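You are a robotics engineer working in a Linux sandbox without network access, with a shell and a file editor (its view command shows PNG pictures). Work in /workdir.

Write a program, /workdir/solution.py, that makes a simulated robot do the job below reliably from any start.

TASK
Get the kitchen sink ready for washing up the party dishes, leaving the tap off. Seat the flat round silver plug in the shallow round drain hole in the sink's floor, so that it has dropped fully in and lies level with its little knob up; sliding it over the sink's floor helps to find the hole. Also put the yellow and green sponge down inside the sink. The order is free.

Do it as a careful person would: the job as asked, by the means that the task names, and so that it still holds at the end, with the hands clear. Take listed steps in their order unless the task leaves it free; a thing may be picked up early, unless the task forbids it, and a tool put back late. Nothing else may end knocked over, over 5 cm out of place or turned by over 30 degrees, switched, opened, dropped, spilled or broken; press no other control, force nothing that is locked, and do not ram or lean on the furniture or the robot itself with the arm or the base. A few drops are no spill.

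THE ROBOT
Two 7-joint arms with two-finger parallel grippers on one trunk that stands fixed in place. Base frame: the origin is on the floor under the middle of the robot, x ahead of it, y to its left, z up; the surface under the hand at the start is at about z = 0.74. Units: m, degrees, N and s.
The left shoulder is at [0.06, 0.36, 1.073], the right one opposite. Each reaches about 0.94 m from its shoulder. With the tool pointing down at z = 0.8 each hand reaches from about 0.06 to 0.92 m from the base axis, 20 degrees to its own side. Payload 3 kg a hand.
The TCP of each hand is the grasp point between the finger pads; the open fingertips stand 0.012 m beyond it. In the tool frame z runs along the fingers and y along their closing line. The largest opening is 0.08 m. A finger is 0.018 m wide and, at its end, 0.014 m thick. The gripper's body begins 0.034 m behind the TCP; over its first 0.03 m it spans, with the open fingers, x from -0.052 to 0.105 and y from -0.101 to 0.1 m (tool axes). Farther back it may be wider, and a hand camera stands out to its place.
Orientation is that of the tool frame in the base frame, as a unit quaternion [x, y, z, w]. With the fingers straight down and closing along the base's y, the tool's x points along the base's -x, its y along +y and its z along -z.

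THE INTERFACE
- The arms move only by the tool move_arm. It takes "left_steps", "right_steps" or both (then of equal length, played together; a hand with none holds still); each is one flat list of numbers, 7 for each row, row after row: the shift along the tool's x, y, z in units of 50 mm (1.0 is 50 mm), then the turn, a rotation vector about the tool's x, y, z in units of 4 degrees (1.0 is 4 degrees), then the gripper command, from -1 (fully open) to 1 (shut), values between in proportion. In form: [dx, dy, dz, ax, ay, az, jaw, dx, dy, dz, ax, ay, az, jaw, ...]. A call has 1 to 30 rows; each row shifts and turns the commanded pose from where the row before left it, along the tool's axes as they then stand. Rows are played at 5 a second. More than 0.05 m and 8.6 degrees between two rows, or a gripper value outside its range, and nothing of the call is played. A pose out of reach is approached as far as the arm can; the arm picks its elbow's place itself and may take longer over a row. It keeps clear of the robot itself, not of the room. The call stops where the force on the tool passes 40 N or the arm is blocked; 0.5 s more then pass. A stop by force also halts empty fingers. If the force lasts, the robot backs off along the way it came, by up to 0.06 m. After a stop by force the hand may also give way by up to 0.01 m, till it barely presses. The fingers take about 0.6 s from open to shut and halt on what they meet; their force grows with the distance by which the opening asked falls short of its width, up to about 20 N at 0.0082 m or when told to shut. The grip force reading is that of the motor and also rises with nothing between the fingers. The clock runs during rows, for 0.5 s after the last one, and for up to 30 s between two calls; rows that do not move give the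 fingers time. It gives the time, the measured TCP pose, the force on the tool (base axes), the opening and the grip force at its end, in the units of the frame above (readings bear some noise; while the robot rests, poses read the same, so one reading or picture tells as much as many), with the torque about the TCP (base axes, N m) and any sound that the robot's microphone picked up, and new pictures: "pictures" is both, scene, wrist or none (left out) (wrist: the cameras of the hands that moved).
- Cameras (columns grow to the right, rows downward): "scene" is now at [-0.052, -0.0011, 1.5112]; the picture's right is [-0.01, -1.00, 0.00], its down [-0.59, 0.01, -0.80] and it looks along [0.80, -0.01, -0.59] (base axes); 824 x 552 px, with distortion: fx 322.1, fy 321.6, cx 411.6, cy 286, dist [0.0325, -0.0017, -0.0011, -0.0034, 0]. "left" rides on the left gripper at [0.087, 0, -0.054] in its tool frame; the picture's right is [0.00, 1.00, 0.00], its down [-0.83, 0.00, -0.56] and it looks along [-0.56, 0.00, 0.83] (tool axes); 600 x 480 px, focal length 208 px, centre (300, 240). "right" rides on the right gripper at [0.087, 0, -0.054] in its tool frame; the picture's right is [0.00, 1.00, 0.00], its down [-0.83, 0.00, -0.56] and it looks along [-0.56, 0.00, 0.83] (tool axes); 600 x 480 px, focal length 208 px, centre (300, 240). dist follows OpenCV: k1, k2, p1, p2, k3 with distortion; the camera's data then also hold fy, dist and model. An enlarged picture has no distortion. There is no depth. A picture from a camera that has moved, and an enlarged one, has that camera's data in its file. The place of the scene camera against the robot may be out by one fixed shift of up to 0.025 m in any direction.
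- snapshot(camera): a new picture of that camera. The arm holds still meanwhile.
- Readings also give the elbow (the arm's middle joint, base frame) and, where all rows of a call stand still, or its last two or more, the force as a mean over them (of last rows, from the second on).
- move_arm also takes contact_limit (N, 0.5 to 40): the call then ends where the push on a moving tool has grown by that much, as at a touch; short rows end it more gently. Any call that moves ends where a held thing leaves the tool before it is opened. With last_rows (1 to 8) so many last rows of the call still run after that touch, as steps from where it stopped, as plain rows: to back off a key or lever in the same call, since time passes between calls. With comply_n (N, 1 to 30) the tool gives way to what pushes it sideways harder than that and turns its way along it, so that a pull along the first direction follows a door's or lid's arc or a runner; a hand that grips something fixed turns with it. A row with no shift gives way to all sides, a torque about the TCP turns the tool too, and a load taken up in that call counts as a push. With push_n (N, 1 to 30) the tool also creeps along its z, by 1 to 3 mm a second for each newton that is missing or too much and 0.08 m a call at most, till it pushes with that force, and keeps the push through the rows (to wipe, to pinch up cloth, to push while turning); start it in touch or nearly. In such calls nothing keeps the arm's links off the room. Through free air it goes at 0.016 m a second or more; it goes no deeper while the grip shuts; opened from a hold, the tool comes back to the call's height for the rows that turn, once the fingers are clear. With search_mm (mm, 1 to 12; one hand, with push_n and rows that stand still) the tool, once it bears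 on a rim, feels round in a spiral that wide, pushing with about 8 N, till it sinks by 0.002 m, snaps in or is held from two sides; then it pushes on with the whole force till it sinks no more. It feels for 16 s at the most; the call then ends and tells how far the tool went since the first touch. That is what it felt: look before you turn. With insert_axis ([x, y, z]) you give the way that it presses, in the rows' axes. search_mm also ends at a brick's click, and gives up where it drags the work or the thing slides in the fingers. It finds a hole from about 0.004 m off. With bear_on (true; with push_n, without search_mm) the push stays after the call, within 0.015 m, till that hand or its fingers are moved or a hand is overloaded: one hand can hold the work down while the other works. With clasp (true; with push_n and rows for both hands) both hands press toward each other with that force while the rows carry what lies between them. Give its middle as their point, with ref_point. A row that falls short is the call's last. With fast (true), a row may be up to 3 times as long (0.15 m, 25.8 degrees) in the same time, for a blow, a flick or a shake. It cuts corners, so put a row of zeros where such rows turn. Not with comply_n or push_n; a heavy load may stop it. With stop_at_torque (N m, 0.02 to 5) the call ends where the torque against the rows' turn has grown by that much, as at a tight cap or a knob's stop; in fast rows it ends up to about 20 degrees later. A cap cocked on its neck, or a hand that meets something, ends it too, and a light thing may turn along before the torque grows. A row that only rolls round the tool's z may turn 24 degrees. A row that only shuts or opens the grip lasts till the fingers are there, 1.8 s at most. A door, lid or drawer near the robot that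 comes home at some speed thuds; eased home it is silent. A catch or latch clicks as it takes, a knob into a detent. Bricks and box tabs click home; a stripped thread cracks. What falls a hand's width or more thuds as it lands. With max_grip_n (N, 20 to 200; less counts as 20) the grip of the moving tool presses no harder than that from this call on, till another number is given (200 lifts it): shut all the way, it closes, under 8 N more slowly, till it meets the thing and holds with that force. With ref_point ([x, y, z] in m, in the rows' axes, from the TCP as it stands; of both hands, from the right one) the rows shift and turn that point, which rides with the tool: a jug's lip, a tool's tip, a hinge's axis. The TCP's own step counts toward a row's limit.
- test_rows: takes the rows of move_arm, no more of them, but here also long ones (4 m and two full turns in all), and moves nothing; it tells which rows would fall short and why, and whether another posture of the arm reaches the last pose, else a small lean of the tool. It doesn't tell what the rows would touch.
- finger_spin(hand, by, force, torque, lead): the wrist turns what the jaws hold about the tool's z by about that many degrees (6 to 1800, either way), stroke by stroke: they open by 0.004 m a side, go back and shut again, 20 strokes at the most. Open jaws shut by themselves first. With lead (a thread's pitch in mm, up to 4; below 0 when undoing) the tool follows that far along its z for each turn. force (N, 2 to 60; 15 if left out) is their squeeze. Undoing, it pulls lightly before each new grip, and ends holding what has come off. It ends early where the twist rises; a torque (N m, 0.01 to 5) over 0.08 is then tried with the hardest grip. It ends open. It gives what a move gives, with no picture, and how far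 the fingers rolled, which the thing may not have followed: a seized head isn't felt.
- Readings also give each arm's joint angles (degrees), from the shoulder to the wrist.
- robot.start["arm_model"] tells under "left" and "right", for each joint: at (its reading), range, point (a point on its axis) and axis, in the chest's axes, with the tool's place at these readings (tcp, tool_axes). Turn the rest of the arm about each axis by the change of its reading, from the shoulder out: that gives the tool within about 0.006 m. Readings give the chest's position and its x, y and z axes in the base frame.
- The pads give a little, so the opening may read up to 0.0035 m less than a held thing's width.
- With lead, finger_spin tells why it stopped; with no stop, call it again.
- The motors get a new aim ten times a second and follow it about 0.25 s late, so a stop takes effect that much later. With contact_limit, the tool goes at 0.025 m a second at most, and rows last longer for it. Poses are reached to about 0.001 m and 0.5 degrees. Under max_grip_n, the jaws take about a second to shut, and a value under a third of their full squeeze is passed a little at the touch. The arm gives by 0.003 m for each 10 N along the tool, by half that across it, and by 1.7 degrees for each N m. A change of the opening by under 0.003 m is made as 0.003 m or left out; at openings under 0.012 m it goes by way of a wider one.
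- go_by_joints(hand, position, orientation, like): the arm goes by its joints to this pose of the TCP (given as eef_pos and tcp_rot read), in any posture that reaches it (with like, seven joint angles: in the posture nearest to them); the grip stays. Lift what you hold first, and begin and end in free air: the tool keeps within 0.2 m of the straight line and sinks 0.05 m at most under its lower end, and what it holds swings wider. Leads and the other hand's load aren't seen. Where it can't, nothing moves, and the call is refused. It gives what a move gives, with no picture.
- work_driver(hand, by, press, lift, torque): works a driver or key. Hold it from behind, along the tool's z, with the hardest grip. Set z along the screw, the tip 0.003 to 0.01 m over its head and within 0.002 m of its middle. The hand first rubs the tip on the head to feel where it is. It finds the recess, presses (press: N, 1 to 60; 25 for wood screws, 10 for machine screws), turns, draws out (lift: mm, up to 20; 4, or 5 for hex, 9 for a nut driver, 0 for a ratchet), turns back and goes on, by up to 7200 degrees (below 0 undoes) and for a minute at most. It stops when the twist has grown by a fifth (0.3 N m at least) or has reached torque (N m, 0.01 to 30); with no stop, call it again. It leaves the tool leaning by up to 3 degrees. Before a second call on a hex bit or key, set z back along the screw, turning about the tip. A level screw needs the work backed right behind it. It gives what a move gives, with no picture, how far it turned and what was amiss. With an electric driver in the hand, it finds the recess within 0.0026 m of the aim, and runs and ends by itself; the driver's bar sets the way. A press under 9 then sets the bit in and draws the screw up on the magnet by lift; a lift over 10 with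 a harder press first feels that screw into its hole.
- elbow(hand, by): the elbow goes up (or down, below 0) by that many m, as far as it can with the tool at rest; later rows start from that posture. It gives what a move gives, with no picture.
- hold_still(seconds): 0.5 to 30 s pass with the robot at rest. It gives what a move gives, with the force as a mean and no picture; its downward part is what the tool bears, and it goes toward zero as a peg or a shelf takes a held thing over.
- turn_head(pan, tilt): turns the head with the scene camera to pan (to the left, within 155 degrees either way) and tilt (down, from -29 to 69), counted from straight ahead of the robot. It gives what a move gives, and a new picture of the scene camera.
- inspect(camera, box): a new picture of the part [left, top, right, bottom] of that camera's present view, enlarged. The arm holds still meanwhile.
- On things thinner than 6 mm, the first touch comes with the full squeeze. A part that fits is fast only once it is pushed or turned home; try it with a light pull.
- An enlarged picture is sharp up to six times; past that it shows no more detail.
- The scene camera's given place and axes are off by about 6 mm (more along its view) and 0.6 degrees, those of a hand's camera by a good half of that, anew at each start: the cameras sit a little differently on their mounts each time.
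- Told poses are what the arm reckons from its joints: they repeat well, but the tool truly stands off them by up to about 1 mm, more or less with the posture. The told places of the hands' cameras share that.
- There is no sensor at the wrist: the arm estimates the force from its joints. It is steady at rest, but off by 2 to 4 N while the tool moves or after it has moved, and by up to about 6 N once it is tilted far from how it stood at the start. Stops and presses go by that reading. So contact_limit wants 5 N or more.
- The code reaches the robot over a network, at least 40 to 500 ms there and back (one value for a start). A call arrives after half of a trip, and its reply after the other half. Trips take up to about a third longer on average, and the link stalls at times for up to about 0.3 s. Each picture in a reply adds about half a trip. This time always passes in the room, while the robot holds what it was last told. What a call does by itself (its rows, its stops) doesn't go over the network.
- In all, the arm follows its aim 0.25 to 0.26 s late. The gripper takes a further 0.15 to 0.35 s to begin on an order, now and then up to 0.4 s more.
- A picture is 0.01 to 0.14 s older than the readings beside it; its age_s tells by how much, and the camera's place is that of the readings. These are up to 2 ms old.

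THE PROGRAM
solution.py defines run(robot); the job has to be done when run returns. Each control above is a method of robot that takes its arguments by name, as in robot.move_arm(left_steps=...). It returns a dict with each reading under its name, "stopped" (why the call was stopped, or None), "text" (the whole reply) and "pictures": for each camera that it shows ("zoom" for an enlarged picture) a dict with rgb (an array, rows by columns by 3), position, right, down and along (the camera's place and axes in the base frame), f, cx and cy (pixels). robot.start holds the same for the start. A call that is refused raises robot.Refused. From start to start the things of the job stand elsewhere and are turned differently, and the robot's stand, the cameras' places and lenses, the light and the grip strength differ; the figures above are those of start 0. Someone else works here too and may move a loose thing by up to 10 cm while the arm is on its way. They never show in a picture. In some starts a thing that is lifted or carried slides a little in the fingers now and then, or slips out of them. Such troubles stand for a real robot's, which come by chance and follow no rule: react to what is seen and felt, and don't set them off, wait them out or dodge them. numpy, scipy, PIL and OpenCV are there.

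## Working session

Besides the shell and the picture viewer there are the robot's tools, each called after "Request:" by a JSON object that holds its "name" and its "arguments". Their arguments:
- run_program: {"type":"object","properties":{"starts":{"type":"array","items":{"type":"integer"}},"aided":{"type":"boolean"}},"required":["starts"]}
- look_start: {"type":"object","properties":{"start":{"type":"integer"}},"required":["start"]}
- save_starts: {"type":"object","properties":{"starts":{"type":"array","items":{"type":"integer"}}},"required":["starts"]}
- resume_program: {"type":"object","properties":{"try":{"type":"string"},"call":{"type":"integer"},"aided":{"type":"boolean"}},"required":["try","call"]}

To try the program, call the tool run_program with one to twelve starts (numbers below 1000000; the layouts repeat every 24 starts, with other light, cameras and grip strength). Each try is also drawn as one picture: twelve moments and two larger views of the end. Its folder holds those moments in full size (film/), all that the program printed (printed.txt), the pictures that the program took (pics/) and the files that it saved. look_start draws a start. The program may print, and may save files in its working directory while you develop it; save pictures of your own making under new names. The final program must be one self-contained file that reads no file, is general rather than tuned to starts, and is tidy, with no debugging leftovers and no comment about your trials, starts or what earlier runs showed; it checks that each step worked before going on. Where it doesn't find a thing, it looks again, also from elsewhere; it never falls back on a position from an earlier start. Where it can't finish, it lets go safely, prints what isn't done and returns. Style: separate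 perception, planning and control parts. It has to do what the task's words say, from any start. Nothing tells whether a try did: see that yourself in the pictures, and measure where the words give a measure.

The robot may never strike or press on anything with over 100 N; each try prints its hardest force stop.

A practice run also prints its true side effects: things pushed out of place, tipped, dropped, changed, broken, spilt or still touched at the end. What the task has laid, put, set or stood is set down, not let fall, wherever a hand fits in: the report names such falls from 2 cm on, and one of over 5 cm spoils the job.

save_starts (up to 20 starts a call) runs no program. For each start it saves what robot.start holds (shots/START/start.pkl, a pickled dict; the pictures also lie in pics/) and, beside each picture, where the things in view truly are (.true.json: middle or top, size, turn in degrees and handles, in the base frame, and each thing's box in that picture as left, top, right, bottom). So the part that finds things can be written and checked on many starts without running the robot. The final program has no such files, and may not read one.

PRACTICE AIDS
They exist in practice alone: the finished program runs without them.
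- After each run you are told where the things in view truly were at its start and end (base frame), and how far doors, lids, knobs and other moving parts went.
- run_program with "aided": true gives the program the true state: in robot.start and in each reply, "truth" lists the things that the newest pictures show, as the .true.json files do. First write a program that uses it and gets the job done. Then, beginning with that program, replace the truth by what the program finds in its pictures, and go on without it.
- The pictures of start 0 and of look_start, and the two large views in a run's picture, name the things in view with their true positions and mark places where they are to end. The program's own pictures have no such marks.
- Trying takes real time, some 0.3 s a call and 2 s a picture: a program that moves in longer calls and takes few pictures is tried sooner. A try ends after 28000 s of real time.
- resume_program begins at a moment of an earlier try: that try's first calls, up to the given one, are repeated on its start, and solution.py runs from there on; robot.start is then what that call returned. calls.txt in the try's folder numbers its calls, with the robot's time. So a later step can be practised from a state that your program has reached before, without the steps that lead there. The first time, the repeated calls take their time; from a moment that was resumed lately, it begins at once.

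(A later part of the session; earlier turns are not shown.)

```bash
cd /workdir && cat src/c_plan.py
```

```text
# ------------------------------------------------------------------------------------------------
# Planning
# ------------------------------------------------------------------------------------------------

SIDES = ("left", "right")
SHOULDER = {"left": np.array([0.06, 0.36, 1.073]), "right": np.array([0.06, -0.36, 1.073])}
INWARD = {"left": -1, "right": 1}
UPPER_ARM, FOREARM, WRIST_OFFSET, HAND_LENGTH = 0.3266, 0.3928, 0.088, 0.207
SPAN_MIN, SPAN_EASY, SPAN_MAX = 0.22, 0.695, 0.719  # from shoulder to wrist
YAW_MIDDLE, YAW_PLAY = 45, 155  # the last joint's range, counted inward from the arm's bearing
FINGERTIP, FINGER_HALF_WIDTH, FINGER_OUTSIDE = 0.012, 0.009, 0.054

# Balls (x, y, z, radius) that enclose the gripper, its camera and the wrist, in the tool frame.
HAND_BALLS = np.array(
    [[0, y, z, radius] for z, radius in ((-0.052, 0.022), (-0.08, 0.028))
     for y in np.linspace(radius - 0.102, 0.102 - radius, 7)]
    + [[-0.038, 0, -0.06, 0.018], [0.087, 0, -0.055, 0.022], [0.055, 0, -0.08, 0.015]]
    + [[0, 0, z, 0.05] for z in (-0.14, -0.2, -0.25)])

CLUTTER_TOP = 1.14  # nothing on the worktop is taken to be taller
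TRAVEL_Z = 1.2
ABOVE_RIM_Z = 1.0
HOVER = 0.06
LEAST_GAP, GOOD_GAP = 0.008, 0.05
GRIP_HEIGHT = {PLUG: 0.02, SPONGE: 0.019}
PITCHES = (0, 10, -10, 20, -20, 30, -30, 40, -40, 50, -50)
DRAG_STROKE = 0.08
DETOUR_COST, DRAG_COST = 0.06, 0.15  # costs are counted like missing clearance


@dataclass(frozen=True)
class Pose:
    """The hand points down with its camera opposite to yaw, then pitches its fingers toward yaw."""
    position: np.ndarray
    yaw: float
    pitch: float = 0.0

    @property
    def rotation(self):
        return Rotation.from_euler("yz", [180 - self.pitch, self.yaw], degrees=True)

    @property
    def xy(self):
        return self.position[:2]

    @property
    def z(self):
        return self.position[2]

    def at_height(self, z):
        return replace(self, position=lifted(self.xy, z))

    def raised(self, height):
        return self.at_height(self.z + height)

    def shifted(self, offset):
        return replace(self, position=lifted(self.xy + offset, self.z))

    def steps_to(self, goal, length, angle):
        """Evenly spaced poses up to the goal, at most this far and this much turned from each other."""
        turn = np.array([goal.yaw - self.yaw, goal.pitch - self.pitch])
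        count = int(np.ceil(max(distance(goal.position, self.position) / length, np.linalg.norm(turn) / angle)))
        return [Pose(self.position + share * (goal.position - self.position), *([self.yaw, self.pitch] + share * turn))
                for share in np.arange(1, count + 1) / max(count, 1)]


@dataclass(frozen=True)
class Move:
    """One handling of a thing: gripped or dragged at contact, and let go at goal."""
    side: str
    contact: Pose
    goal: Pose
    gripped: bool
    final: bool


def arm_bearing(side, xy):
    return bearing(xy - SHOULDER[side][:2])


def yaw_strain(side, xy, yaw):
    """How far this yaw turns the last joint from the middle of its range."""
    return yaw - arm_bearing(side, xy) - INWARD[side] * YAW_MIDDLE


def arm_pose(side, position, yaw, pitch=0.0):
    """The pose with its yaw counted the way that the arm's last joint has to turn."""
    return Pose(position, yaw - 360 * np.round(yaw_strain(side, position[:2], yaw) / 360), pitch)


def wrist_point(side, pose):
    along = pose.rotation.as_matrix()[:, 2]
    outward = lifted(heading(arm_bearing(side, pose.xy - HAND_LENGTH * along[:2])), 0)
    outward -= (outward @ along) * along
    return pose.position - HAND_LENGTH * along - WRIST_OFFSET * outward / np.linalg.norm(outward)


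def span(side, pose):
    return distance(wrist_point(side, pose), SHOULDER[side])


def in_reach(side, pose):
    return SPAN_MIN < span(side, pose) < SPAN_MAX and abs(yaw_strain(side, pose.xy, pose.yaw)) < YAW_PLAY


def pulled_in(side, pose, limit=SPAN_EASY):
    """The pose, drawn toward the shoulder until the arm reaches it with ease."""
    while span(side, pose) > limit:
        pose = pose.shifted(-0.005 * heading(arm_bearing(side, pose.xy)))
    return pose


def arm_balls(side, pose):
    """Balls that enclose the wrist and the forearm, with the elbow up."""
    wrist = wrist_point(side, pose)
    length = min(distance(wrist, SHOULDER[side]), SPAN_MAX)
    back = (SHOULDER[side] - wrist) / distance(wrist, SHOULDER[side])
    left = lifted(heading(arm_bearing(side, wrist[:2]) + 90), 0)
    rise = np.arccos(np.clip((FOREARM ** 2 + length ** 2 - UPPER_ARM ** 2) / (2 * FOREARM * length), -1, 1))
    rise += np.radians(12)  # the forearm's axis passes above the elbow
    forearm = np.cos(rise) * back + np.sin(rise) * np.cross(left, back)
    balls = [[*(wrist + share * forearm), 0.055] for share in (0, 0.07, 0.14, 0.21, 0.28)]
    return np.array(balls + [[*(wrist + INWARD[side] * 0.085 * left + share * forearm), 0.045] for share in (0, 0.07)])


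def hand_balls(pose):
    return np.column_stack([pose.position + pose.rotation.apply(HAND_BALLS[:, :3]), HAND_BALLS[:, 3]])


def shortfall(value, wanted):
    return np.maximum(wanted - value, 0)


class Planner:
    """Chooses hand poses and routes from what is known of the sink, the worktop and the things."""

    def __init__(self, sink):
        self.sink = sink
        self.side = min(SIDES, key=lambda side: distance(SHOULDER[side][:2], sink.drain))
        self.worktop = None
        self.things = {}

    # Clearance

    def fixture_gap(self, balls):
        xy, z = balls[:, :2], balls[:, 2]
        local = np.column_stack([self.sink.local(xy), z])
        beside = np.maximum(self.sink.inside_bowl(xy), WORKTOP_FRONT - local[:, 0])
        above = z - WORKTOP_Z - 0.003
        worktop = np.where(beside > 0, np.hypot(beside, np.maximum(above, 0)), above)
        tap = np.min([segment_distance(local, *pipe) for pipe in TAP_PIPES], axis=0) - TAP_RADIUS
        return (np.min([worktop, z - FLOOR_Z, WALL - local[:, 0], tap], axis=0) - balls[:, 3]).min()

    def clutter_gap(self, balls):
        if self.worktop is None:
            return GOOD_GAP
        return (np.maximum(self.worktop.to_tall(balls[:, :2]), balls[:, 2] - CLUTTER_TOP) - balls[:, 3]).min()

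    def gap(self, side, pose):
        hand = hand_balls(pose)
        return min(self.fixture_gap(np.vstack([hand, arm_balls(side, pose)])), self.clutter_gap(hand))

    def route_gap(self, side, route):
        poses = [pose for a, b in zip(route, route[1:]) for pose in a.steps_to(b, 0.02, 10)]
        return min(self.gap(side, pose) for pose in poses + route[-1:])

    def neighbour_gap(self, kind, xy):
        """How far these points are from the other thing."""
        gaps = [distance(xy, other.xy) - other.radius for other in self.things.values() if other.kind != kind]
        return gaps[0] if gaps else np.ones(np.shape(xy)[:-1])

    def finger_gap(self, kind, pose):
        """The room that the open fingertips have beside the thing."""
        tips = pose.xy + np.outer([-1, 1], (FINGER_OUTSIDE - FINGER_HALF_WIDTH) * heading(pose.yaw + 90))
        gap = self.neighbour_gap(kind, tips)
        if self.worktop is not None:
            gap = np.minimum(gap, self.worktop.to_covered(tips))
        return gap.min() - FINGER_HALF_WIDTH

    def cost(self, side, pose):
        """How awkward a pose is; infinite where the arm cannot take it."""
        if not in_reach(side, pose):
            return np.inf
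        gap = self.gap(side, pose)
        if gap < LEAST_GAP:
            return np.inf
        return (1.5 * shortfall(gap, GOOD_GAP) + 0.2 * shortfall(self.clutter_gap(arm_balls(side, pose)), 0)
                + 2 * shortfall(SPAN_EASY, span(side, pose)) + 0.0005 * abs(pose.pitch)
                + 0.0002 * shortfall(100, abs(yaw_strain(side, pose.xy, pose.yaw))))

    def open_hand_cost(self, side, pose, kind):
        gap = self.finger_gap(kind, pose)
        return self.cost(side, pose) + shortfall(gap, 0.025) if gap > 0 else np.inf

    # Places to look from and to rest at

    @staticmethod
    def rest_pose(side):
        return Pose(np.array([0.36, -0.42 * INWARD[side], 1.27]), 0.0)

    def bowl_view_pose(self):
        xy = self.sink.world([-0.03, 0.0])
        return pulled_in(self.side, Pose(lifted(xy, ABOVE_RIM_Z), arm_bearing(self.side, xy)))

    def worktop_view_pose(self, target):
        """The side and the pose from which a hand camera overlooks this part of the worktop."""
        reaches = {side: distance(SHOULDER[side][:2], target) for side in SIDES}
        side = self.side if reaches[self.side] < 0.8 else min(SIDES, key=reaches.get)
        yaw = arm_bearing(side, target)
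        xy = SHOULDER[side][:2] + max(reaches[side] - 0.08, 0.3) * heading(yaw)
        u, v = self.sink.local(xy)
        return side, pulled_in(side, Pose(lifted(self.sink.world([min(u, -0.05), v]), TRAVEL_Z), yaw))

    def search_spots(self):
        """The bowl and the parts of the worktop that are worth a look."""
        spots = self.sink.world([[0, 0], [-0.22, 0], [-0.08, 0.42], [-0.08, -0.42], [-0.08, 0.75], [-0.08, -0.75]])
        return [spot for spot in spots if min(distance(SHOULDER[side][:2], spot) for side in SIDES) < 1.0]

    # Routes

    def way_up(self, side, pose):
        """From a pose to the height at which the hand travels and turns freely."""
        if pose.z > TRAVEL_Z - 0.01:
            return [pose]
        route = [pose, pulled_in(side, pose.at_height(max(ABOVE_RIM_Z, pose.z)), SPAN_MAX - 0.003)]
        direct = route + [pulled_in(side, route[-1].at_height(TRAVEL_Z))]
        if self.sink.inside_bowl(pose.xy) < 0:
            return direct
        middle = self.bowl_view_pose()
        low = pose.at_height(max(pose.z, FLOOR_Z + 0.1))
        for start in (route, [pose, low, low.shifted(middle.xy - low.xy)]):
            over = start[-1].shifted(middle.xy - start[-1].xy).at_height(ABOVE_RIM_Z)
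            if self.route_gap(side, start + [over]) > min(0.02, self.gap(side, pose) - 0.002):
                break
        return start + [over, pulled_in(side, over.at_height(TRAVEL_Z))]

    def empty_route(self, side, start, goal):
        """Up, across and down again; between poses in or over the bowl, no higher than its rim."""
        up, down = self.way_up(side, start), self.way_up(side, goal)
        if all(len(way) > 1 and self.sink.inside_bowl(way[0].xy) > 0 for way in (up, down)):
            up, down = up[:-1], down[:-1]
        return up[1:] + down[::-1]

    def carry_route(self, thing, move):
        """From the grip to a little above the goal, as low as there is room for."""
        side, start, goal = move.side, move.contact, move.goal
        line = np.array([pose.xy for pose in start.steps_to(goal, 0.01, 360)] + [start.xy])
        crosses = self.neighbour_gap(thing.kind, line).min() < thing.radius + 0.01
        lift = start.raised(0.05 if crosses and (thing.in_bowl or not self.lies_in_bowl(thing.kind)) else 0.025)
        over, end = goal.at_height(lift.z), goal.raised(0.025)
        routes = [[lift, over, end], [lift, replace(over, yaw=lift.yaw), over, end],
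                  [lift] + self.empty_route(side, lift, end)]
        wanted = min(0.02, self.gap(side, start), self.gap(side, goal)) - 0.002
        return next((route for route in routes if self.route_gap(side, route) > wanted), routes[-1])

    def lies_in_bowl(self, kind):
        """Whether the thing other than this one is in the bowl."""
        return any(other.in_bowl for other in self.things.values() if other.kind != kind)

    # Handling

    @staticmethod
    def grip_poses(side, thing):
        height = GRIP_HEIGHT[thing.kind]
        if thing.kind == PLUG:
            yaws = arm_bearing(side, thing.xy) + np.arange(0, 360, 15)
        else:
            yaws = thing.yaw + np.array([0, 180])
            height = max(height, thing.size[2] - 0.025)
        return [arm_pose(side, lifted(thing.xy, thing.base + height + (0.0025 if pitch else 0)), yaw, pitch)
                for yaw, pitch in product(yaws, PITCHES)]

    @staticmethod
    def drag_poses(side, thing, spot):
        """Shut fingertips on the plug's disc beside its knob, or on the near part of the sponge."""
        poses = []
        for yaw, pitch in product(arm_bearing(side, thing.xy) + np.arange(0, 360, 15), PITCHES):
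            if thing.kind == PLUG:
                away = 0.024 * heading(yaw) * (-np.sign(pitch) or np.sign(heading(yaw) @ (spot - thing.xy)) or 1)
                tip = lifted(thing.xy + away, thing.base + 0.0075)
            else:
                tip = lifted(thing.xy + 0.25 * thing.size[1] * heading(bearing(spot - thing.xy)),
                             thing.base + thing.size[2])
            back = lifted(-FINGERTIP * np.sin(np.radians(pitch)) * heading(yaw), FINGERTIP)
            poses.append(arm_pose(side, tip + back, yaw, pitch))
        return poses

    def final_poses(self, thing):
        """Poses, with their costs, in which the hand at the sink can leave the thing where it belongs."""
        if thing.kind == PLUG:
            spots, height = [self.sink.drain], GRIP_HEIGHT[PLUG]
        else:
            spots = self.sink.world(list(product((-0.06, -0.03, 0, 0.03), (-0.13, -0.11, -0.09, 0.09, 0.11, 0.13))))
            height = self.grip_poses(self.side, thing)[0].z - thing.base
        options = []
        for spot, yaw in product(spots, self.sink.yaw + np.arange(0, 360, 15)):
            pose = arm_pose(self.side, lifted(spot, FLOOR_Z + height), yaw)
            cost = self.open_hand_cost(self.side, pose, thing.kind)
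            if thing.kind == SPONGE:
                local = np.abs(plane_axes(yaw) @ (self.sink.drain - spot))
                beside_drain = np.linalg.norm(np.maximum(local - np.array(thing.size[:2]) / 2, 0)) - DRAIN_RADIUS
                cost += 2 * shortfall(beside_drain, 0.03)
            if np.isfinite(cost):
                options.append((cost, pose))
        return options

    def free_spot(self, thing):
        """Where the hand at the sink could take the thing upright, with room all round."""
        if thing.in_bowl:
            spots = self.sink.world(list(product((-0.02, 0.01), np.linspace(-0.07, 0.07, 15))))
            cost = np.zeros(len(spots))
        else:
            spots = self.worktop.patch.xy[::2, ::2].reshape(-1, 2)
            reach = distance(spots, SHOULDER[self.side][:2])
            bare = np.min([self.worktop.to_covered(spots), self.worktop.to_unseen(spots),
                           self.sink.inside_worktop(spots) - 0.02, -self.sink.inside_rim(spots) + 0.02], axis=0)
            cost = (3 * shortfall(bare, 0.08) + shortfall(self.worktop.to_tall(spots), 0.15)
                    + 2 * shortfall(0.75, reach) + 2 * shortfall(reach, 0.38))
        cost += 2 * shortfall(self.neighbour_gap(thing.kind, spots), 0.09) + 0.1 * distance(spots, thing.xy)
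        return spots[np.argmin(cost)]

    def moves(self, thing):
        """The ways of bringing the thing home, or a step nearer to that, the best first."""
        finals, spot = self.final_poses(thing), self.free_spot(thing)
        options = []
        for side in SIDES:
            for pose in self.grip_poses(side, thing):
                cost = self.open_hand_cost(side, pose, thing.kind)
                if np.isfinite(cost) and side == self.side and pose.pitch == 0 and finals:
                    extra, goal = min(((extra + 0.0001 * abs(goal.yaw - pose.yaw), goal) for extra, goal in finals),
                                      key=lambda option: option[0])
                    options.append((cost + extra - min(c for c, _ in finals), Move(side, pose, goal, True, True)))
                elif np.isfinite(cost):
                    options += self.shifts(side, pose, spot - thing.xy, cost + DETOUR_COST, True)
            stroke = (spot - thing.xy) * min(1, DRAG_STROKE / max(distance(spot, thing.xy), 1e-6))
            if not any(cost < DRAG_COST for cost, _ in options):
                for pose in self.drag_poses(side, thing, spot):
                    options += self.shifts(side, pose, stroke, self.cost(side, pose) + DRAG_COST, False)
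        return [move for _, move in sorted(options, key=lambda option: option[0])]

    def shifts(self, side, pose, offset, cost, gripped):
        """The move by the whole offset, else by as much of it as the arm can do in this posture."""
        for share in (1, 0.7, 0.4) if np.isfinite(cost) else ():
            goal = pose.shifted(share * offset)
            extra = self.cost(side, goal)
            if np.isfinite(extra) and share * np.linalg.norm(offset) > 0.015:
                return [(cost + 0.3 * extra + 0.1 * (1 - share), Move(side, pose, goal, gripped, False))]
        return []
```

```bash
cd /workdir && cat src/d_do.py && cat src/z_hook.py && cat dev/summ.py && ls runs
```

```text
# ------------------------------------------------------------------------------------------------
# Control
# ------------------------------------------------------------------------------------------------

OPEN, HALF_OPEN, SHUT = -1.0, 0.0, 1.0
ROWS_PER_CALL, ROW_SHIFT, ROW_TURN = 30, 0.05, 4.0
FAST, SLOW, CREEP = 0.04, 0.01, 0.003  # length of a row
TOUCH_FORCE, GUARD_FORCE = 6, 12
HELD_WIDTH = {PLUG: (0.014, 0.025), SPONGE: (0.004, 0.07)}
SEAT_AIM, SEAT_TOLERANCE = 0.0012, 0.004
ATTEMPTS = 10


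class Mishap(Exception):
    """A step did not go as planned; the thing has to be looked for and taken anew."""


class Slip(Mishap):
    """The thing left the fingers."""


class Arm:
    """Moves one arm through poses and keeps track of the pose that it was last told."""

    def __init__(self, robot, side):
        self.robot, self.side = robot, side
        self.reading = robot.start
        self.jaw = OPEN
        self.aim = self.measured

    @property
    def measured(self):
        return np.array(self.reading[self.side + "_eef_pos"]), Rotation.from_quat(self.reading[self.side + "_tcp_rot"])

    @property
    def pose(self):
        position, rotation = self.aim
        _, across, along = rotation.as_matrix().T
        yaw = bearing(across) - 90
        pitch = np.degrees(np.arctan2(along[:2] @ heading(yaw), -along[2]))
        return arm_pose(self.side, position, yaw, pitch)

    @property
    def width(self):
        return self.reading[self.side + "_gripper_width"]

    def _path(self, route, length, angle):
        return [pose for a, b in zip([self.pose] + route, route) for pose in a.steps_to(b, length, angle)]

    def _rows(self, path):
        rows, (position, rotation) = [], self.aim
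        for pose in path:
            shift = rotation.inv().apply(pose.position - position)
            turn = (rotation.inv() * pose.rotation).as_rotvec(degrees=True)
            rows += [*(shift / ROW_SHIFT), *(turn / ROW_TURN), self.jaw]
            position, rotation = pose.position, pose.rotation
        return {self.side + "_steps": [float(value) for value in rows]}

    def can_follow(self, route):
        path = self._path(route, 0.25, 60)[:ROWS_PER_CALL]
        return "every row is in reach" in self.robot.test_rows(**self._rows(path))["text"]

    def _play(self, route, length, **options):
        """Follow the route; returns why the arm stopped short, or None."""
        path = self._path(route, length, 7)
        for first in range(0, len(path), ROWS_PER_CALL):
            part = path[first:first + ROWS_PER_CALL]
            self.reading = self.robot.move_arm(**self._rows(part), **options)
            self.aim = part[-1].position, part[-1].rotation
            stopped = self.reading["stopped"]
            if stopped or distance(self.measured[0], self.aim[0]) > 0.003:
                self.aim = self.measured
            if stopped and "left the tool" in stopped:
                raise Slip("it slipped out of the fingers")
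            if stopped:
                return stopped
        return None

    def move(self, route, length=FAST):
        """Follow the route and make sure that the hand got to its end."""
        for _ in range(2):
            stopped = self._play(route, length)
            if stopped:
                raise Mishap(stopped)
            if distance(self.measured[0], route[-1].position) < 0.003:
                return
            route = route[-1:]
        if distance(self.measured[0], route[-1].position) > 0.01:
            raise Mishap("the arm fell short")

    def feel(self, goal, force=TOUCH_FORCE, length=CREEP):
        """Go toward the goal until something resists twice at the same place; tells whether it did."""
        last = None
        for _ in range(6):
            if not self._play([goal], length, contact_limit=force):
                return False
            if last is not None and distance(self.measured[0], last) < 0.002:
                break
            last = self.measured[0]
        return True

    def approach(self, goal):
        """Go to the goal warily, and come back a little where something is in the way."""
        start = self.pose
        if self.feel(goal, GUARD_FORCE, SLOW) and distance(self.pose.position, goal.position) > 0.005:
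            self.move(self.pose.steps_to(start, 0.03, 360)[:1] or [start], SLOW)
            raise Mishap("something is in the hand's way")

    def set_jaw(self, jaw):
        if jaw != self.jaw:
            self.jaw = jaw
            self.reading = self.robot.move_arm(**{self.side + "_steps": [0.0] * 6 + [jaw]})

    def _own_parts(self):
        """The corners of the fingers and of the gripper's body, which its camera sees."""
        position, rotation = self.measured
        finger = [(-0.004, 0.017), (0.019, 0.017), (-0.004, -0.05), (0.033, -0.05)]
        parts = [[[x, sign * (self.width / 2 + y), z] for x in (-0.015, 0.015) for y, z in finger] for sign in (-1, 1)]
        parts.append(list(product((-0.05, 0.034), (-0.11, 0.11), (-0.03, -0.06))))
        return [position + rotation.apply(part) for part in parts]

    def look(self):
        return View(self.robot.snapshot(camera=self.side)["pictures"][self.side], self._own_parts())

    def look_closely(self, view, points):
        """An enlarged picture of the part of the view that holds these points."""
        pixels = np.clip(view.project(points), 0, np.array(view.open.shape[::-1]) - 1)
        box = [int(value) for value in (*pixels.min(0), *pixels.max(0))]
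        return View(self.robot.inspect(camera=self.side, box=box)["pictures"]["zoom"], self._own_parts())


def square(xy, half, z):
    return lifted(xy + half * np.array(list(product((-1, 1), repeat=2))), z)


class Job:
    """Looks, plans and acts until the plug and the sponge are seen where they belong."""

    def __init__(self, robot):
        self.robot = robot
        self.arms = {side: Arm(robot, side) for side in SIDES}
        self.planner = None
        self.expected = {}  # where each thing was last seen or let go
        self.fallen = set()

    # Getting about

    def rest(self, side):
        arm, goal = self.arms[side], Planner.rest_pose(side)
        if distance(arm.pose.position, goal.position) < 0.01:
            return
        if self.planner:
            arm.move(self.planner.empty_route(side, arm.pose, goal))
        else:
            arm.move([pulled_in(side, arm.pose.at_height(goal.z)), goal])

    def use(self, side):
        """This side's arm, once the other one is out of its way."""
        self.rest(SIDES[1 - SIDES.index(side)])
        return self.arms[side]

    def travel(self, side, goal):
        arm = self.use(side)
        arm.move(self.planner.empty_route(side, arm.pose, goal))
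        return arm

    # Looking

    def find_bearings(self):
        """Find the sink, and a first hint of the things, with the head; then measure the drain."""
        for side in SIDES:
            self.rest(side)
        for pan in (None, -25, 25, 0):
            reply = self.robot.snapshot(camera="scene") if pan is None else self.robot.turn_head(pan=pan, tilt=38)
            view = View(reply["pictures"]["scene"])
            sink = find_sink(view)
            if sink is None:
                continue
            self.planner = Planner(sink)
            for kind in (PLUG, SPONGE):
                thing = find_thing(kind, view, sink, sink.centre, 0.75, False)
                self.expected[kind] = thing.xy if thing else sink.centre
            if self.look_into_bowl(0.07):
                return True
        return False

    def note(self, found, in_bowl):
        things = self.planner.things
        for kind, thing in found.items():
            if thing:
                things[kind], self.expected[kind] = thing, thing.xy
            elif kind in things and things[kind].in_bowl == in_bowl:
                del things[kind]

    def look_into_bowl(self, drain_doubt=0.012):
        """Note what lies in the bowl; tells whether the drain was seen."""
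        planner = self.planner
        arm = self.travel(planner.side, planner.bowl_view_pose())
        arm.set_jaw(OPEN)
        view = arm.look()
        close = arm.look_closely(view, lifted(planner.sink.world(square(0, BOWL_HALF, 0)[:, :2]), FLOOR_Z))
        drain = find_drain(close, planner.sink, drain_doubt)
        if drain is not None:
            planner.sink = planner.sink.with_drain_at(drain)
        self.note({kind: find_thing(kind, picture, planner.sink, planner.sink.centre, 0.26, True)
                   for kind, picture in ((PLUG, close), (SPONGE, view))}, True)
        return drain is not None

    def look_at_worktop(self, spot):
        planner = self.planner
        arm = self.travel(*planner.worktop_view_pose(spot))
        arm.set_jaw(OPEN)
        view = arm.look()
        found = {kind: find_thing(kind, view, planner.sink, spot, 0.35, False) for kind in (PLUG, SPONGE)
                 if not (kind in planner.things and planner.things[kind].in_bowl)}
        self.note(found, False)
        planner.worktop = WorktopMap(view, planner.sink, spot, [thing for thing in found.values() if thing])

    def locate(self, kind):
        """Look where the thing should be, then in the bowl and along the worktop."""
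        planner = self.planner
        expected = self.expected[kind]
        for spot in [expected] + sorted(planner.search_spots(), key=lambda spot: distance(spot, expected)):
            planner.things.pop(kind, None)
            if planner.sink.inside_bowl(spot) > 0:
                self.look_into_bowl()
            else:
                self.look_at_worktop(spot)
            if kind in planner.things:
                return planner.things[kind]
        return None

    def is_home(self, kind):
        thing = self.planner.things.get(kind)
        if thing is None or not thing.in_bowl:
            return False
        off_drain = distance(thing.xy, self.planner.sink.drain)
        return off_drain < SEAT_TOLERANCE if kind == PLUG else off_drain > PLUG_RADIUS + thing.size[1] / 2

    def look_again(self, arm, thing, tolerance):
        """The thing as it is seen from close by; it must not have been moved."""
        seen = find_thing(thing.kind, arm.look(), self.planner.sink, thing.xy, 0.04, thing.in_bowl)
        if seen is None or distance(seen.xy, thing.xy) > tolerance or abs(turn_between(thing, seen)) > 15:
            raise Mishap("it is no longer where it was seen")
        return seen

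    # Handling

    def reach_for(self, arm, thing, move):
        """Bring the hand over the thing; returns the thing and the move as seen from there."""
        hover = pulled_in(arm.side, move.contact.raised(HOVER), SPAN_MAX - 0.002)
        route = self.planner.empty_route(arm.side, arm.pose, hover)
        high = [pose for pose in route if pose.z > TRAVEL_Z - 0.01]
        if thing.in_bowl:
            arm.move(route)
        else:
            arm.move(high or [arm.pose])
            arm.approach(hover)
        seen = self.look_again(arm, thing, 0.02)
        contact = move.contact.shifted(seen.xy - thing.xy)
        if move.gripped:
            contact = replace(contact, yaw=contact.yaw + turn_between(thing, seen))
        arm.move([contact.at_height(contact.z + 0.035)], SLOW)
        return seen, replace(move, contact=contact)

    def grip(self, arm, thing, pose):
        if thing.kind == PLUG:
            arm.approach(pose.raised(0.007))
            pose = pose.shifted(self.look_again(arm, thing, 0.008).xy - thing.xy)
            arm.set_jaw(HALF_OPEN)
            arm.move([pose.raised(0.006)], CREEP)
            arm.feel(pose.raised(-0.004))
        else:
            arm.approach(pose)
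            self.look_again(arm, thing, 0.015)
        arm.set_jaw(SHUT)
        self.check_hold(arm, thing)

    @staticmethod
    def check_hold(arm, thing):
        least, most = HELD_WIDTH[thing.kind]
        if not least < arm.width < most:
            raise Slip("the fingers do not hold it")

    @staticmethod
    def set_down(arm, pose):
        arm.feel(arm.pose.at_height(pose.z - 0.006))

    def seat(self, arm):
        """Slide the plug over the floor until it is in the middle of the drain, then press it home."""
        sink = self.planner.sink
        for _ in range(4):
            view = arm.look()
            drain = find_drain(view, sink, 0.015)
            plug = find_plug_in_bowl(view, sink, arm.pose.xy, 0.012)
            if drain is None or plug is None or distance(drain, plug.xy) < SEAT_AIM:
                break
            arm.move([arm.pose.shifted(drain - plug.xy)], CREEP)
        arm.feel(arm.pose.raised(-0.005), GUARD_FORCE)

    def carry(self, arm, thing, move):
        self.grip(arm, thing, move.contact)
        route = self.planner.carry_route(thing, move)
        if thing.kind == PLUG and distance(thing.xy, move.goal.xy) < 0.02 and move.final:
            route = [replace(move.goal, yaw=move.contact.yaw)]
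        try:
            arm.move(route[:1], SLOW)
            self.check_hold(arm, thing)
            arm.move(route[1:] or route)
            self.check_hold(arm, thing)
        except Slip:
            self.fallen.add(thing.kind)
            raise
        except Mishap:
            arm.move([arm.pose.at_height(max(arm.pose.z, route[0].z)), route[0]], SLOW)
            self.set_down(arm, move.contact)
            raise
        self.set_down(arm, move.goal)
        self.fallen.discard(thing.kind)
        if move.final and thing.kind == PLUG:
            self.seat(arm)

    @staticmethod
    def drag(arm, thing, move):
        if not arm.feel(move.contact.raised(-0.005)):
            raise Mishap("the fingertips did not find it")
        pressed = arm.pose.raised(-0.0015 if thing.kind == PLUG else -0.004)
        arm.move([pressed, pressed.shifted(move.goal.xy - move.contact.xy)], SLOW)

    def choose(self, thing):
        """The best planned move that the robot's own kinematics can follow."""
        planner = self.planner
        for move in planner.moves(thing)[:25]:
            onward = planner.carry_route(thing, move) if move.gripped else []
            route = planner.empty_route(move.side, self.arms[move.side].pose, move.contact) + onward + [move.goal]
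            if self.arms[move.side].can_follow(route):
                return move
        return None

    def handle(self, thing, move):
        arm = self.use(move.side)
        arm.set_jaw(OPEN)
        try:
            thing, move = self.reach_for(arm, thing, move)
            if move.gripped:
                self.carry(arm, thing, move)
            else:
                arm.set_jaw(SHUT)
                self.drag(arm, thing, move)
                arm.move([arm.pose.raised(0.035)], SLOW)
        finally:
            self.expected[thing.kind] = arm.pose.xy
            self.let_go(arm)

    @staticmethod
    def let_go(arm):
        arm.set_jaw(OPEN)
        arm.move([pulled_in(arm.side, arm.pose.raised(0.04), SPAN_MAX - 0.002)], SLOW)

    def bring_home(self, kind):
        for _ in range(ATTEMPTS):
            try:
                thing = self.locate(kind)
                if thing is None:
                    print(f"The {kind} is nowhere to be seen.")
                    return
                if self.is_home(kind) and kind not in self.fallen:
                    return
                move = self.choose(thing)
                if move is None:
                    print(f"Neither hand can get at the {kind}.")
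                    return
                self.handle(thing, move)
            except Mishap as mishap:
                print(f"Trying the {kind} again: {mishap}.")

    def work(self):
        """Returns what is left undone."""
        undone = [PLUG, SPONGE]
        if self.find_bearings():
            for _ in range(2):
                for kind in undone:
                    self.bring_home(kind)
                self.look_into_bowl()
                undone = [kind for kind in (PLUG, SPONGE) if not self.is_home(kind)]
                if not undone:
                    break
        return undone


def turn_between(before, after):
    """How far a thing's length has turned."""
    return (after.yaw - before.yaw + 90) % 180 - 90


def run(robot):
    job = Job(robot)
    undone = job.work()
    for side in SIDES:
        job.rest(side)
    for kind in undone:
        print("Not done:", "the plug is not seated in the drain." if kind == PLUG else "the sponge is not in the sink.")
    if not undone:
        print("The plug is seated in the drain and the sponge lies in the sink.")


# ---- development hook (not part of the final program)
import pickle as _pk
USE_TRUTH = @TRUTH@
_LOG = []
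_STATE = dict(truth={}, n=0, last=None)
def _syaw(t):
    c = np.array(t['corners'])[:, :2]; e = max([c[1] - c[0], c[2] - c[1]], key=np.linalg.norm); return bearing(e)
class _Spy:
    def __init__(s, r): s._r = r; s.start = r.start; s.Refused = r.Refused; s._take(r.start)
    def _take(s, rep):
        if rep.get('pictures') and rep.get('truth') is not None: _STATE['truth'] = {t['name']: t for t in rep['truth']}
    def __getattr__(s, name):
        f = getattr(s._r, name)
        def g(**k):
            rep = f(**k); _STATE['n'] += 1; s._take(rep)
            if name == 'move_arm':
                h = 'left' if 'left_steps' in k else 'right'; _STATE['last'] = rep
                print('  #%d t%.1f %s rows %d %s -> %s w %.4f F %s %s' % (_STATE['n'], rep['time'], h[0], len(k[h + '_steps']) // 7, k.get('contact_limit', ''), rep[h + '_eef_pos'], rep[h + '_gripper_width'], rep[h + '_force'], (rep['stopped'] or '')[:90]))
            if name == 'test_rows' and 'every row' not in rep['text']: print('  #%d test' % _STATE['n'], rep['text'][:300].replace('\n', ' '))
            for cam, p in (rep.get('pictures') or {}).items():
                l = _STATE['last'] or s.start
                _LOG.append(dict(n=_STATE['n'], cam=cam, src=k.get('camera'), pic={a: b for a, b in p.items() if a != 'rgb'}, truth=_STATE['truth'], calls=[],
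                                 read={a: b for a, b in l.items() if a.endswith(('_pos', '_rot', '_width'))}))
            return rep
        return g
_find_thing, _find_drain, _find_bowl, _run, _choose = find_thing, find_drain, find_plug_in_bowl, run, Job.choose
def _true_thing(kind, near, reach, in_bowl):
    t = _STATE['truth'].get(kind)
    if not t or (kind == PLUG and t['tilt'] > 20): return None
    xy = np.array(t['centre'][:2]); base = FLOOR_Z if t['centre'][2] < 0.86 else WORKTOP_Z
    if (base == FLOOR_Z) != in_bowl or distance(xy, near) > reach: return None
    return plug_at(xy, base) if kind == PLUG else Thing(SPONGE, xy, base, SPONGE_SIZES[0], _syaw(t))
def _report(kind, got, true, view, sink, near, reach, in_bowl):
    _LOG[-1]['calls'].append((kind, sink.centre, sink.yaw, near, reach, in_bowl))
    t = _STATE['truth'].get(kind) or {}
    if got or true: print('    see', kind, 'bowl' if in_bowl else 'top', got and np.round(got.xy, 4), 'err', got and true and (np.round((got.xy - true.xy) * 1000, 1).tolist(), round(turn_between(true, got)), got.size[2]), 'true', t.get('centre'), t.get('tilt'), t.get('top_z'))
    return true if USE_TRUTH else got
_DEPTH = [0]
def find_thing(kind, view, sink, near, reach, in_bowl):
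    _DEPTH[0] += 1; got = _find_thing(kind, view, sink, near, reach, in_bowl); _DEPTH[0] -= 1
    return _report(kind, got, _true_thing(kind, near, reach, in_bowl), view, sink, near, reach, in_bowl)
def find_plug_in_bowl(view, sink, near, reach):
    got = _find_bowl(view, sink, near, reach)
    return got if _DEPTH[0] else _report(PLUG, got, _true_thing(PLUG, near, reach, True), view, sink, near, reach, True)
def find_drain(view, sink, reach):
    got = _find_drain(view, sink, reach); t = _STATE['truth'].get('kitchen sink plug hole')
    if t: _STATE['drain'] = np.array(t['top'][:2])
    true = _STATE.get('drain')
    _LOG[-1]['calls'].append(('drain', sink.centre, sink.yaw, sink.drain, reach, True))
    print('    see drain', None if got is None else np.round(got, 4), 'err', None if got is None or true is None else np.round((got - true) * 1000, 1))
    return true + np.random.uniform(-0.003, 0.003, 2) * (reach > 0.05) if USE_TRUTH and true is not None else got
def _pp(p): return '%s y%.0f p%.0f' % (np.round(p.position, 3), p.yaw, p.pitch)
def _c(self, thing):
    m = _choose(self, thing)
    if m: print('MOVE', thing.kind, m.side, 'grip' if m.gripped else 'DRAG', 'final' if m.final else 'stage', _pp(m.contact), '->', _pp(m.goal), 'gaps %.3f %.3f' % (self.planner.gap(m.side, m.contact), self.planner.gap(m.side, m.goal)))
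    return m
Job.choose = _c
def run(robot):
    np.random.seed(); _LOG.clear(); _STATE.update(truth={}, n=0, last=None, drain=None)
    try: _run(_Spy(robot))
    finally: _pk.dump(_LOG, open('log.pkl', 'wb'))
import sys,re,glob
for d in sys.argv[1:]:
    L=open(d+'/printed.txt').read().split('\n'); print('==',d)
    for l in L:
        if l.startswith('MOVE'): print('  ',re.sub(r'\s+',' ',l)[5:])
        elif 'left the tool' in l: print('      LOST',re.sub(r'\s+',' ',l)[:95])
        elif l.startswith('  #') and 'stopped' in l and 'as much as was asked' not in l: print('      STOP',l[:200])
        elif l.startswith('  #') and ' test ' in l: print('      ',l[:160])
        elif l and not l.startswith('  ') and 'slipped out' not in l: print('   >',l[:200])
003_start1
004_start1
004_start2
005_start5
006_start13
007_start13
008_start13
009_start18
010_start6
011_start0
012_start0
012_start1
013_start13
013_start18
013_start22
013_start7
```

```bash
cd /workdir && cat runs/013_start18/printed.txt | cut -c1-220 | head -120; ls runs/013_start18 runs/013_start18/pics
```

```text
  #1 t2.8 l rows 11  -> [0.3597, 0.4202, 1.2699] w 0.0799 F [-0.7, -1.3, 1.0] 
  #2 t5.0 r rows 8  -> [0.3596, -0.4196, 1.2697] w 0.0799 F [-0.2, 2.2, -1.2] 
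    see plug top [ 0.973 -0.044] err ([42.0, 3.0], 0, 0.027) true [0.931, -0.047, 0.923] 0 None
    see sponge top [0.8128 0.2158] err ([34.8, 7.8], 0, 0.032) true [0.778, 0.208, 0.926] None 0.942
  #4 t11.8 r rows 17  -> [0.7907, -0.3911, 0.9987] w 0.0799 F [1.3, 0.1, -3.4] 
    see drain None err None
    see plug bowl [ 0.8297 -0.3929] err None true [0.931, -0.047, 0.923] 0 None
  #7 t15.9 r rows 15  -> [0.6981, -0.0921, 1.1986] w 0.0799 F [0.6, -1.3, -0.5] 
    see plug top [ 0.9311 -0.0492] err ([0.1, -2.2], 0, 0.027) true [0.931, -0.047, 0.923] 0 None
    see sponge top [0.778  0.1982] err ([-0.0, -9.8], -1, 0.032) true [0.778, 0.208, 0.926] None 0.942
  #9 test right hand would fall short: row 1, 2, 3, 4 (row 1: the arm is stretched; short by 0.032 m and 30.0 degrees; another posture of the arm reaches the last pose)
  #10 test right hand would fall short: row 1, 2, 3 (row 1: the arm is stretched; short by 0.047 m and 41.0 degrees; another posture of the arm reaches the last pose)
  #11 test right hand would fall short: row 1, 2, 3, 4 (row 1: the arm is stretched; short by 0.031 m and 32.0 degrees; another posture of the arm reaches the last pose)
  #12 test right hand would fall short: row 1, 2, 3, 4 (row 1: the arm is stretched; short by 0.025 m and 26.0 degrees; another posture of the arm reaches the last pose)
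  #13 test right hand would fall short: row 1, 2, 3 (row 1: the arm is stretched; short by 0.037 m and 37.0 degrees; another posture of the arm reaches the last pose)
  #14 test right hand would fall short: row 1, 2, 3 (row 1: the arm is stretched; short by 0.024 m and 28.0 degrees; another posture of the arm reaches the last pose)
  #15 test right hand would fall short: row 1, 2, 3 (row 1: the arm is stretched; short by 0.015 m and 19.0 degrees; another posture of the arm reaches the last pose)
  #16 test right hand would fall short: row 1, 2, 3, 4 (row 1: the arm is stretched; short by 0.032 m and 34.0 degrees; another posture of the arm reaches the last pose)
Neither hand can get at the plug.
  #17 t19.9 r rows 12  -> [0.3595, -0.4202, 1.269] w 0.0799 F [-1.3, 0.7, -1.1] 
  #18 t22.4 l rows 10  -> [0.6993, 0.2248, 1.201] w 0.0799 F [-2.3, -1.3, 0.4] 
    see plug top None err None true [0.931, -0.047, 0.923] 0 None
    see sponge top [0.7808 0.205 ] err ([2.8, -3.0], -1, 0.032) true [0.778, 0.208, 0.926] None 0.942
MOVE sponge left grip stage [0.778 0.208 0.932] y-66 p-20 -> [0.646 0.108 0.932] y-66 p-20 gaps 0.034 0.044
  #21 t25.4 l rows 9  -> [0.69, 0.2269, 1.2001] w 0.0799 F [1.5, 0.0, 0.3] 
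  #22 t35.0 l rows 23 12 -> [0.7778, 0.2089, 0.9933] w 0.0799 F [-2.9, 0.8, 0.5] 
    see sponge top [0.7795 0.2016] err ([1.5, -6.4], 0, 0.032) true [0.778, 0.208, 0.926] None 0.942
  #24 t36.3 l rows 3  -> [0.7786, 0.209, 0.9687] w 0.0799 F [-0.6, -1.0, 0.9] 
  #25 t38.3 l rows 4 12 -> [0.7783, 0.209, 0.9331] w 0.0799 F [-1.1, 1.0, 2.0] 
    see sponge top [0.7798 0.2137] err ([1.8, 5.7], 73, 0.032) true [0.778, 0.208, 0.926] None 0.942
  #27 t41.2 l rows 1  -> [0.7784, 0.2087, 0.9345] w 0.0204 F [-1.1, 0.9, 4.6] 
  #28 t43.0 l rows 3  -> [0.7781, 0.2094, 0.9585] w 0.0326 F [-0.4, -0.2, 0.4] 
  #29 t45.1 l rows 5  -> [0.6462, 0.1093, 0.9582] w 0.0194 F [-1.6, 0.2, -1.3] 
  #30 t47.5 l rows 11 6 -> [0.6465, 0.1085, 0.9394] w 0.0197 F [0.2, 0.0, 1.5] stopped in row 9 (left hand): the force on the tool changed by as much as was asked; the c
  #31 t49.1 l rows 5 6 -> [0.6469, 0.1084, 0.9354] w 0.0197 F [-0.7, -0.3, 4.2] stopped in row 5 (left hand): the force on the tool changed by as much as was asked; the c
  #32 t50.5 l rows 4 6 -> [0.6465, 0.1084, 0.9345] w 0.0197 F [-2.0, -0.8, 3.9] stopped in row 4 (left hand): the force on the tool changed by as much as was asked; the c
  #33 t51.9 l rows 1  -> [0.6458, 0.1084, 0.9325] w 0.0796 F [-1.6, 0.2, -1.3] 
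  #34 t53.4 l rows 5  -> [0.6458, 0.1088, 0.9719] w 0.0796 F [0.3, -0.4, -3.1] 
  #35 t57.8 l rows 18  -> [0.3603, 0.4192, 1.2711] w 0.0796 F [-0.2, -0.3, -0.5] 
  #36 t61.9 r rows 14  -> [0.5838, 0.0586, 1.1971] w 0.0799 F [0.0, 0.4, -2.6] 
    see plug top [ 0.93   -0.0442] err ([-1.0, 2.8], 0, 0.027) true [0.931, -0.047, 0.923] 0 None
    see sponge top [0.6491 0.1057] err ([2.1, -1.3], -1, 0.032) true [0.647, 0.107, 0.926] None 0.942
MOVE sponge right grip final [0.647 0.107 0.929] y-66 p0 -> [ 0.793 -0.522  0.759] y-74 p0 gaps 0.046 0.033
  #39 t66.6 r rows 15  -> [0.604, 0.0727, 1.1978] w 0.0799 F [-0.3, 0.6, -2.1] 
  #40 t76.7 r rows 22 12 -> [0.6463, 0.1059, 0.9867] w 0.0799 F [-0.1, -0.1, -2.8] 
    see sponge top [0.6438 0.1139] err ([-3.2, 6.9], 1, 0.032) true [0.647, 0.107, 0.926] None 0.942
  #42 t78.1 r rows 3  -> [0.6464, 0.1061, 0.9616] w 0.0799 F [-1.3, 3.1, -2.7] 
  #43 t80.0 r rows 4 12 -> [0.6467, 0.1061, 0.9262] w 0.0799 F [1.0, 1.7, -2.2] 
    see sponge top [0.6314 0.1064] err ([-15.6, -0.6], -33, 0.032) true [0.647, 0.107, 0.926] None 0.942
  #45 t83.6 r rows 1  -> [0.6468, 0.1061, 0.9258] w 0.0207 F [1.1, 1.4, -2.1] 
  #46 t84.8 r rows 3  -> [0.6466, 0.1056, 0.9507] w 0.0207 F [0.4, 2.4, -3.0] 
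  #47 t85.5 r rows 1  -> [0.6474, 0.1069, 0.9539] w 0.0207 F [-0.3, 1.2, -2.4] 
  #48 t90.5 r rows 22  -> [0.7925, -0.5228, 0.7855] w 0.0207 F [-2.1, -1.7, -2.1] 
  #49 t93.3 r rows 11 6 -> [0.7923, -0.5227, 0.7546] w 0.0207 F [-0.1, 2.0, -0.8] 
  #50 t94.9 r rows 1  -> [0.792, -0.5226, 0.7538] w 0.0796 F [-0.4, 2.8, -1.3] 
  #51 t96.5 r rows 5  -> [0.7925, -0.5227, 0.7948] w 0.0796 F [0.7, 2.6, -3.6] 
  #52 t101.2 r rows 21  -> [0.7606, -0.3932, 1.0012] w 0.0796 F [-1.0, 0.8, -4.2] 
    see drain None err None
    see plug bowl [ 0.8215 -0.3917] err None true [0.931, -0.047, 0.923] 0 None
    see sponge bowl [ 0.7935 -0.5196] err ([1.5, 2.4], 3, 0.032) true [0.792, -0.522, 0.756] None 0.772
  #55 t102.7 r rows 2  -> [0.762, -0.3917, 1.0012] w 0.0796 F [0.7, -0.9, -2.7] 
    see drain None err None
    see plug bowl [ 0.8219 -0.3902] err None true [0.931, -0.047, 0.923] 0 None
    see sponge bowl [ 0.7939 -0.5204] err ([1.9, 1.6], 4, 0.032) true [0.792, -0.522, 0.756] None 0.772
  #58 t106.6 r rows 14  -> [0.7009, -0.092, 1.2007] w 0.0796 F [0.4, 0.2, -1.6] 
    see plug top [ 0.931  -0.0492] err ([0.0, -2.2], 0, 0.027) true [0.931, -0.047, 0.923] 0 None
  #60 test right hand would fall short: row 1, 2, 3, 4 (row 1: the arm is stretched; short by 0.033 m and 31.0 degrees; another posture of the arm reaches the last pose)
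  #61 test right hand would fall short: row 1, 2, 3, 4 (row 1: the arm is stretched; short by 0.047 m and 43.0 degrees; another posture of the arm reaches the last pose)
  #62 test right hand would fall short: row 1, 2, 3, 4 (row 1: the arm is stretched; short by 0.032 m and 33.0 degrees; another posture of the arm reaches the last pose)
  #63 test right hand would fall short: row 1, 2, 3, 4 (row 1: the arm is stretched; short by 0.026 m and 27.0 degrees; another posture of the arm reaches the last pose)
  #64 test right hand would fall short: row 1, 2, 3 (row 1: the arm is stretched; short by 0.037 m and 38.0 degrees; another posture of the arm reaches the last pose)
  #65 test right hand would fall short: row 1, 2, 3 (row 1: the arm is stretched; short by 0.025 m and 29.0 degrees; another posture of the arm reaches the last pose)
  #66 test right hand would fall short: row 1, 2, 3 (row 1: the arm is stretched; short by 0.016 m and 22.0 degrees; another posture of the arm reaches the last pose)
  #67 test right hand would fall short: row 1, 2, 3, 4 (row 1: the arm is stretched; short by 0.033 m and 36.0 degrees; another posture of the arm reaches the last pose)
Neither hand can get at the plug.
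  #68 t110.8 r rows 14  -> [0.7622, -0.3913, 1.0018] w 0.0796 F [-0.8, 2.6, -1.3] 
    see drain None err None
    see plug bowl [ 0.8223 -0.3909] err None true [0.931, -0.047, 0.923] 0 None
    see sponge bowl [ 0.7939 -0.5201] err ([1.9, 1.9], 4, 0.032) true [0.792, -0.522, 0.756] None 0.772
  #71 t115.3 r rows 17  -> [0.3591, -0.4184, 1.2704] w 0.0796 F [0.3, -0.5, -2.8] 
Not done: the plug is not seated in the drain.
runs/013_start18:
calls.txt
film
film.png
log.pkl
pics
printed.txt
solution.py

runs/013_start18/pics:
000_left.json
000_left.png
000_right.json
000_right.png
000_scene.json
000_scene.png
003_scene.json
003_scene.png
006_right.json
006_right.png
007_zoom.json
007_zoom.png
009_right.json
009_right.png
022_left.json
022_left.png
027_left.json
027_left.png
030_left.json
030_left.png
045_right.json
045_right.png
050_right.json
050_right.png
053_right.json
053_right.png
065_right.json
065_right.png
066_zoom.json
066_zoom.png
069_right.json
069_right.png
070_zoom.json
070_zoom.png
072_right.json
072_right.png
083_right.json
083_right.png
084_zoom.json
084_zoom.png
```

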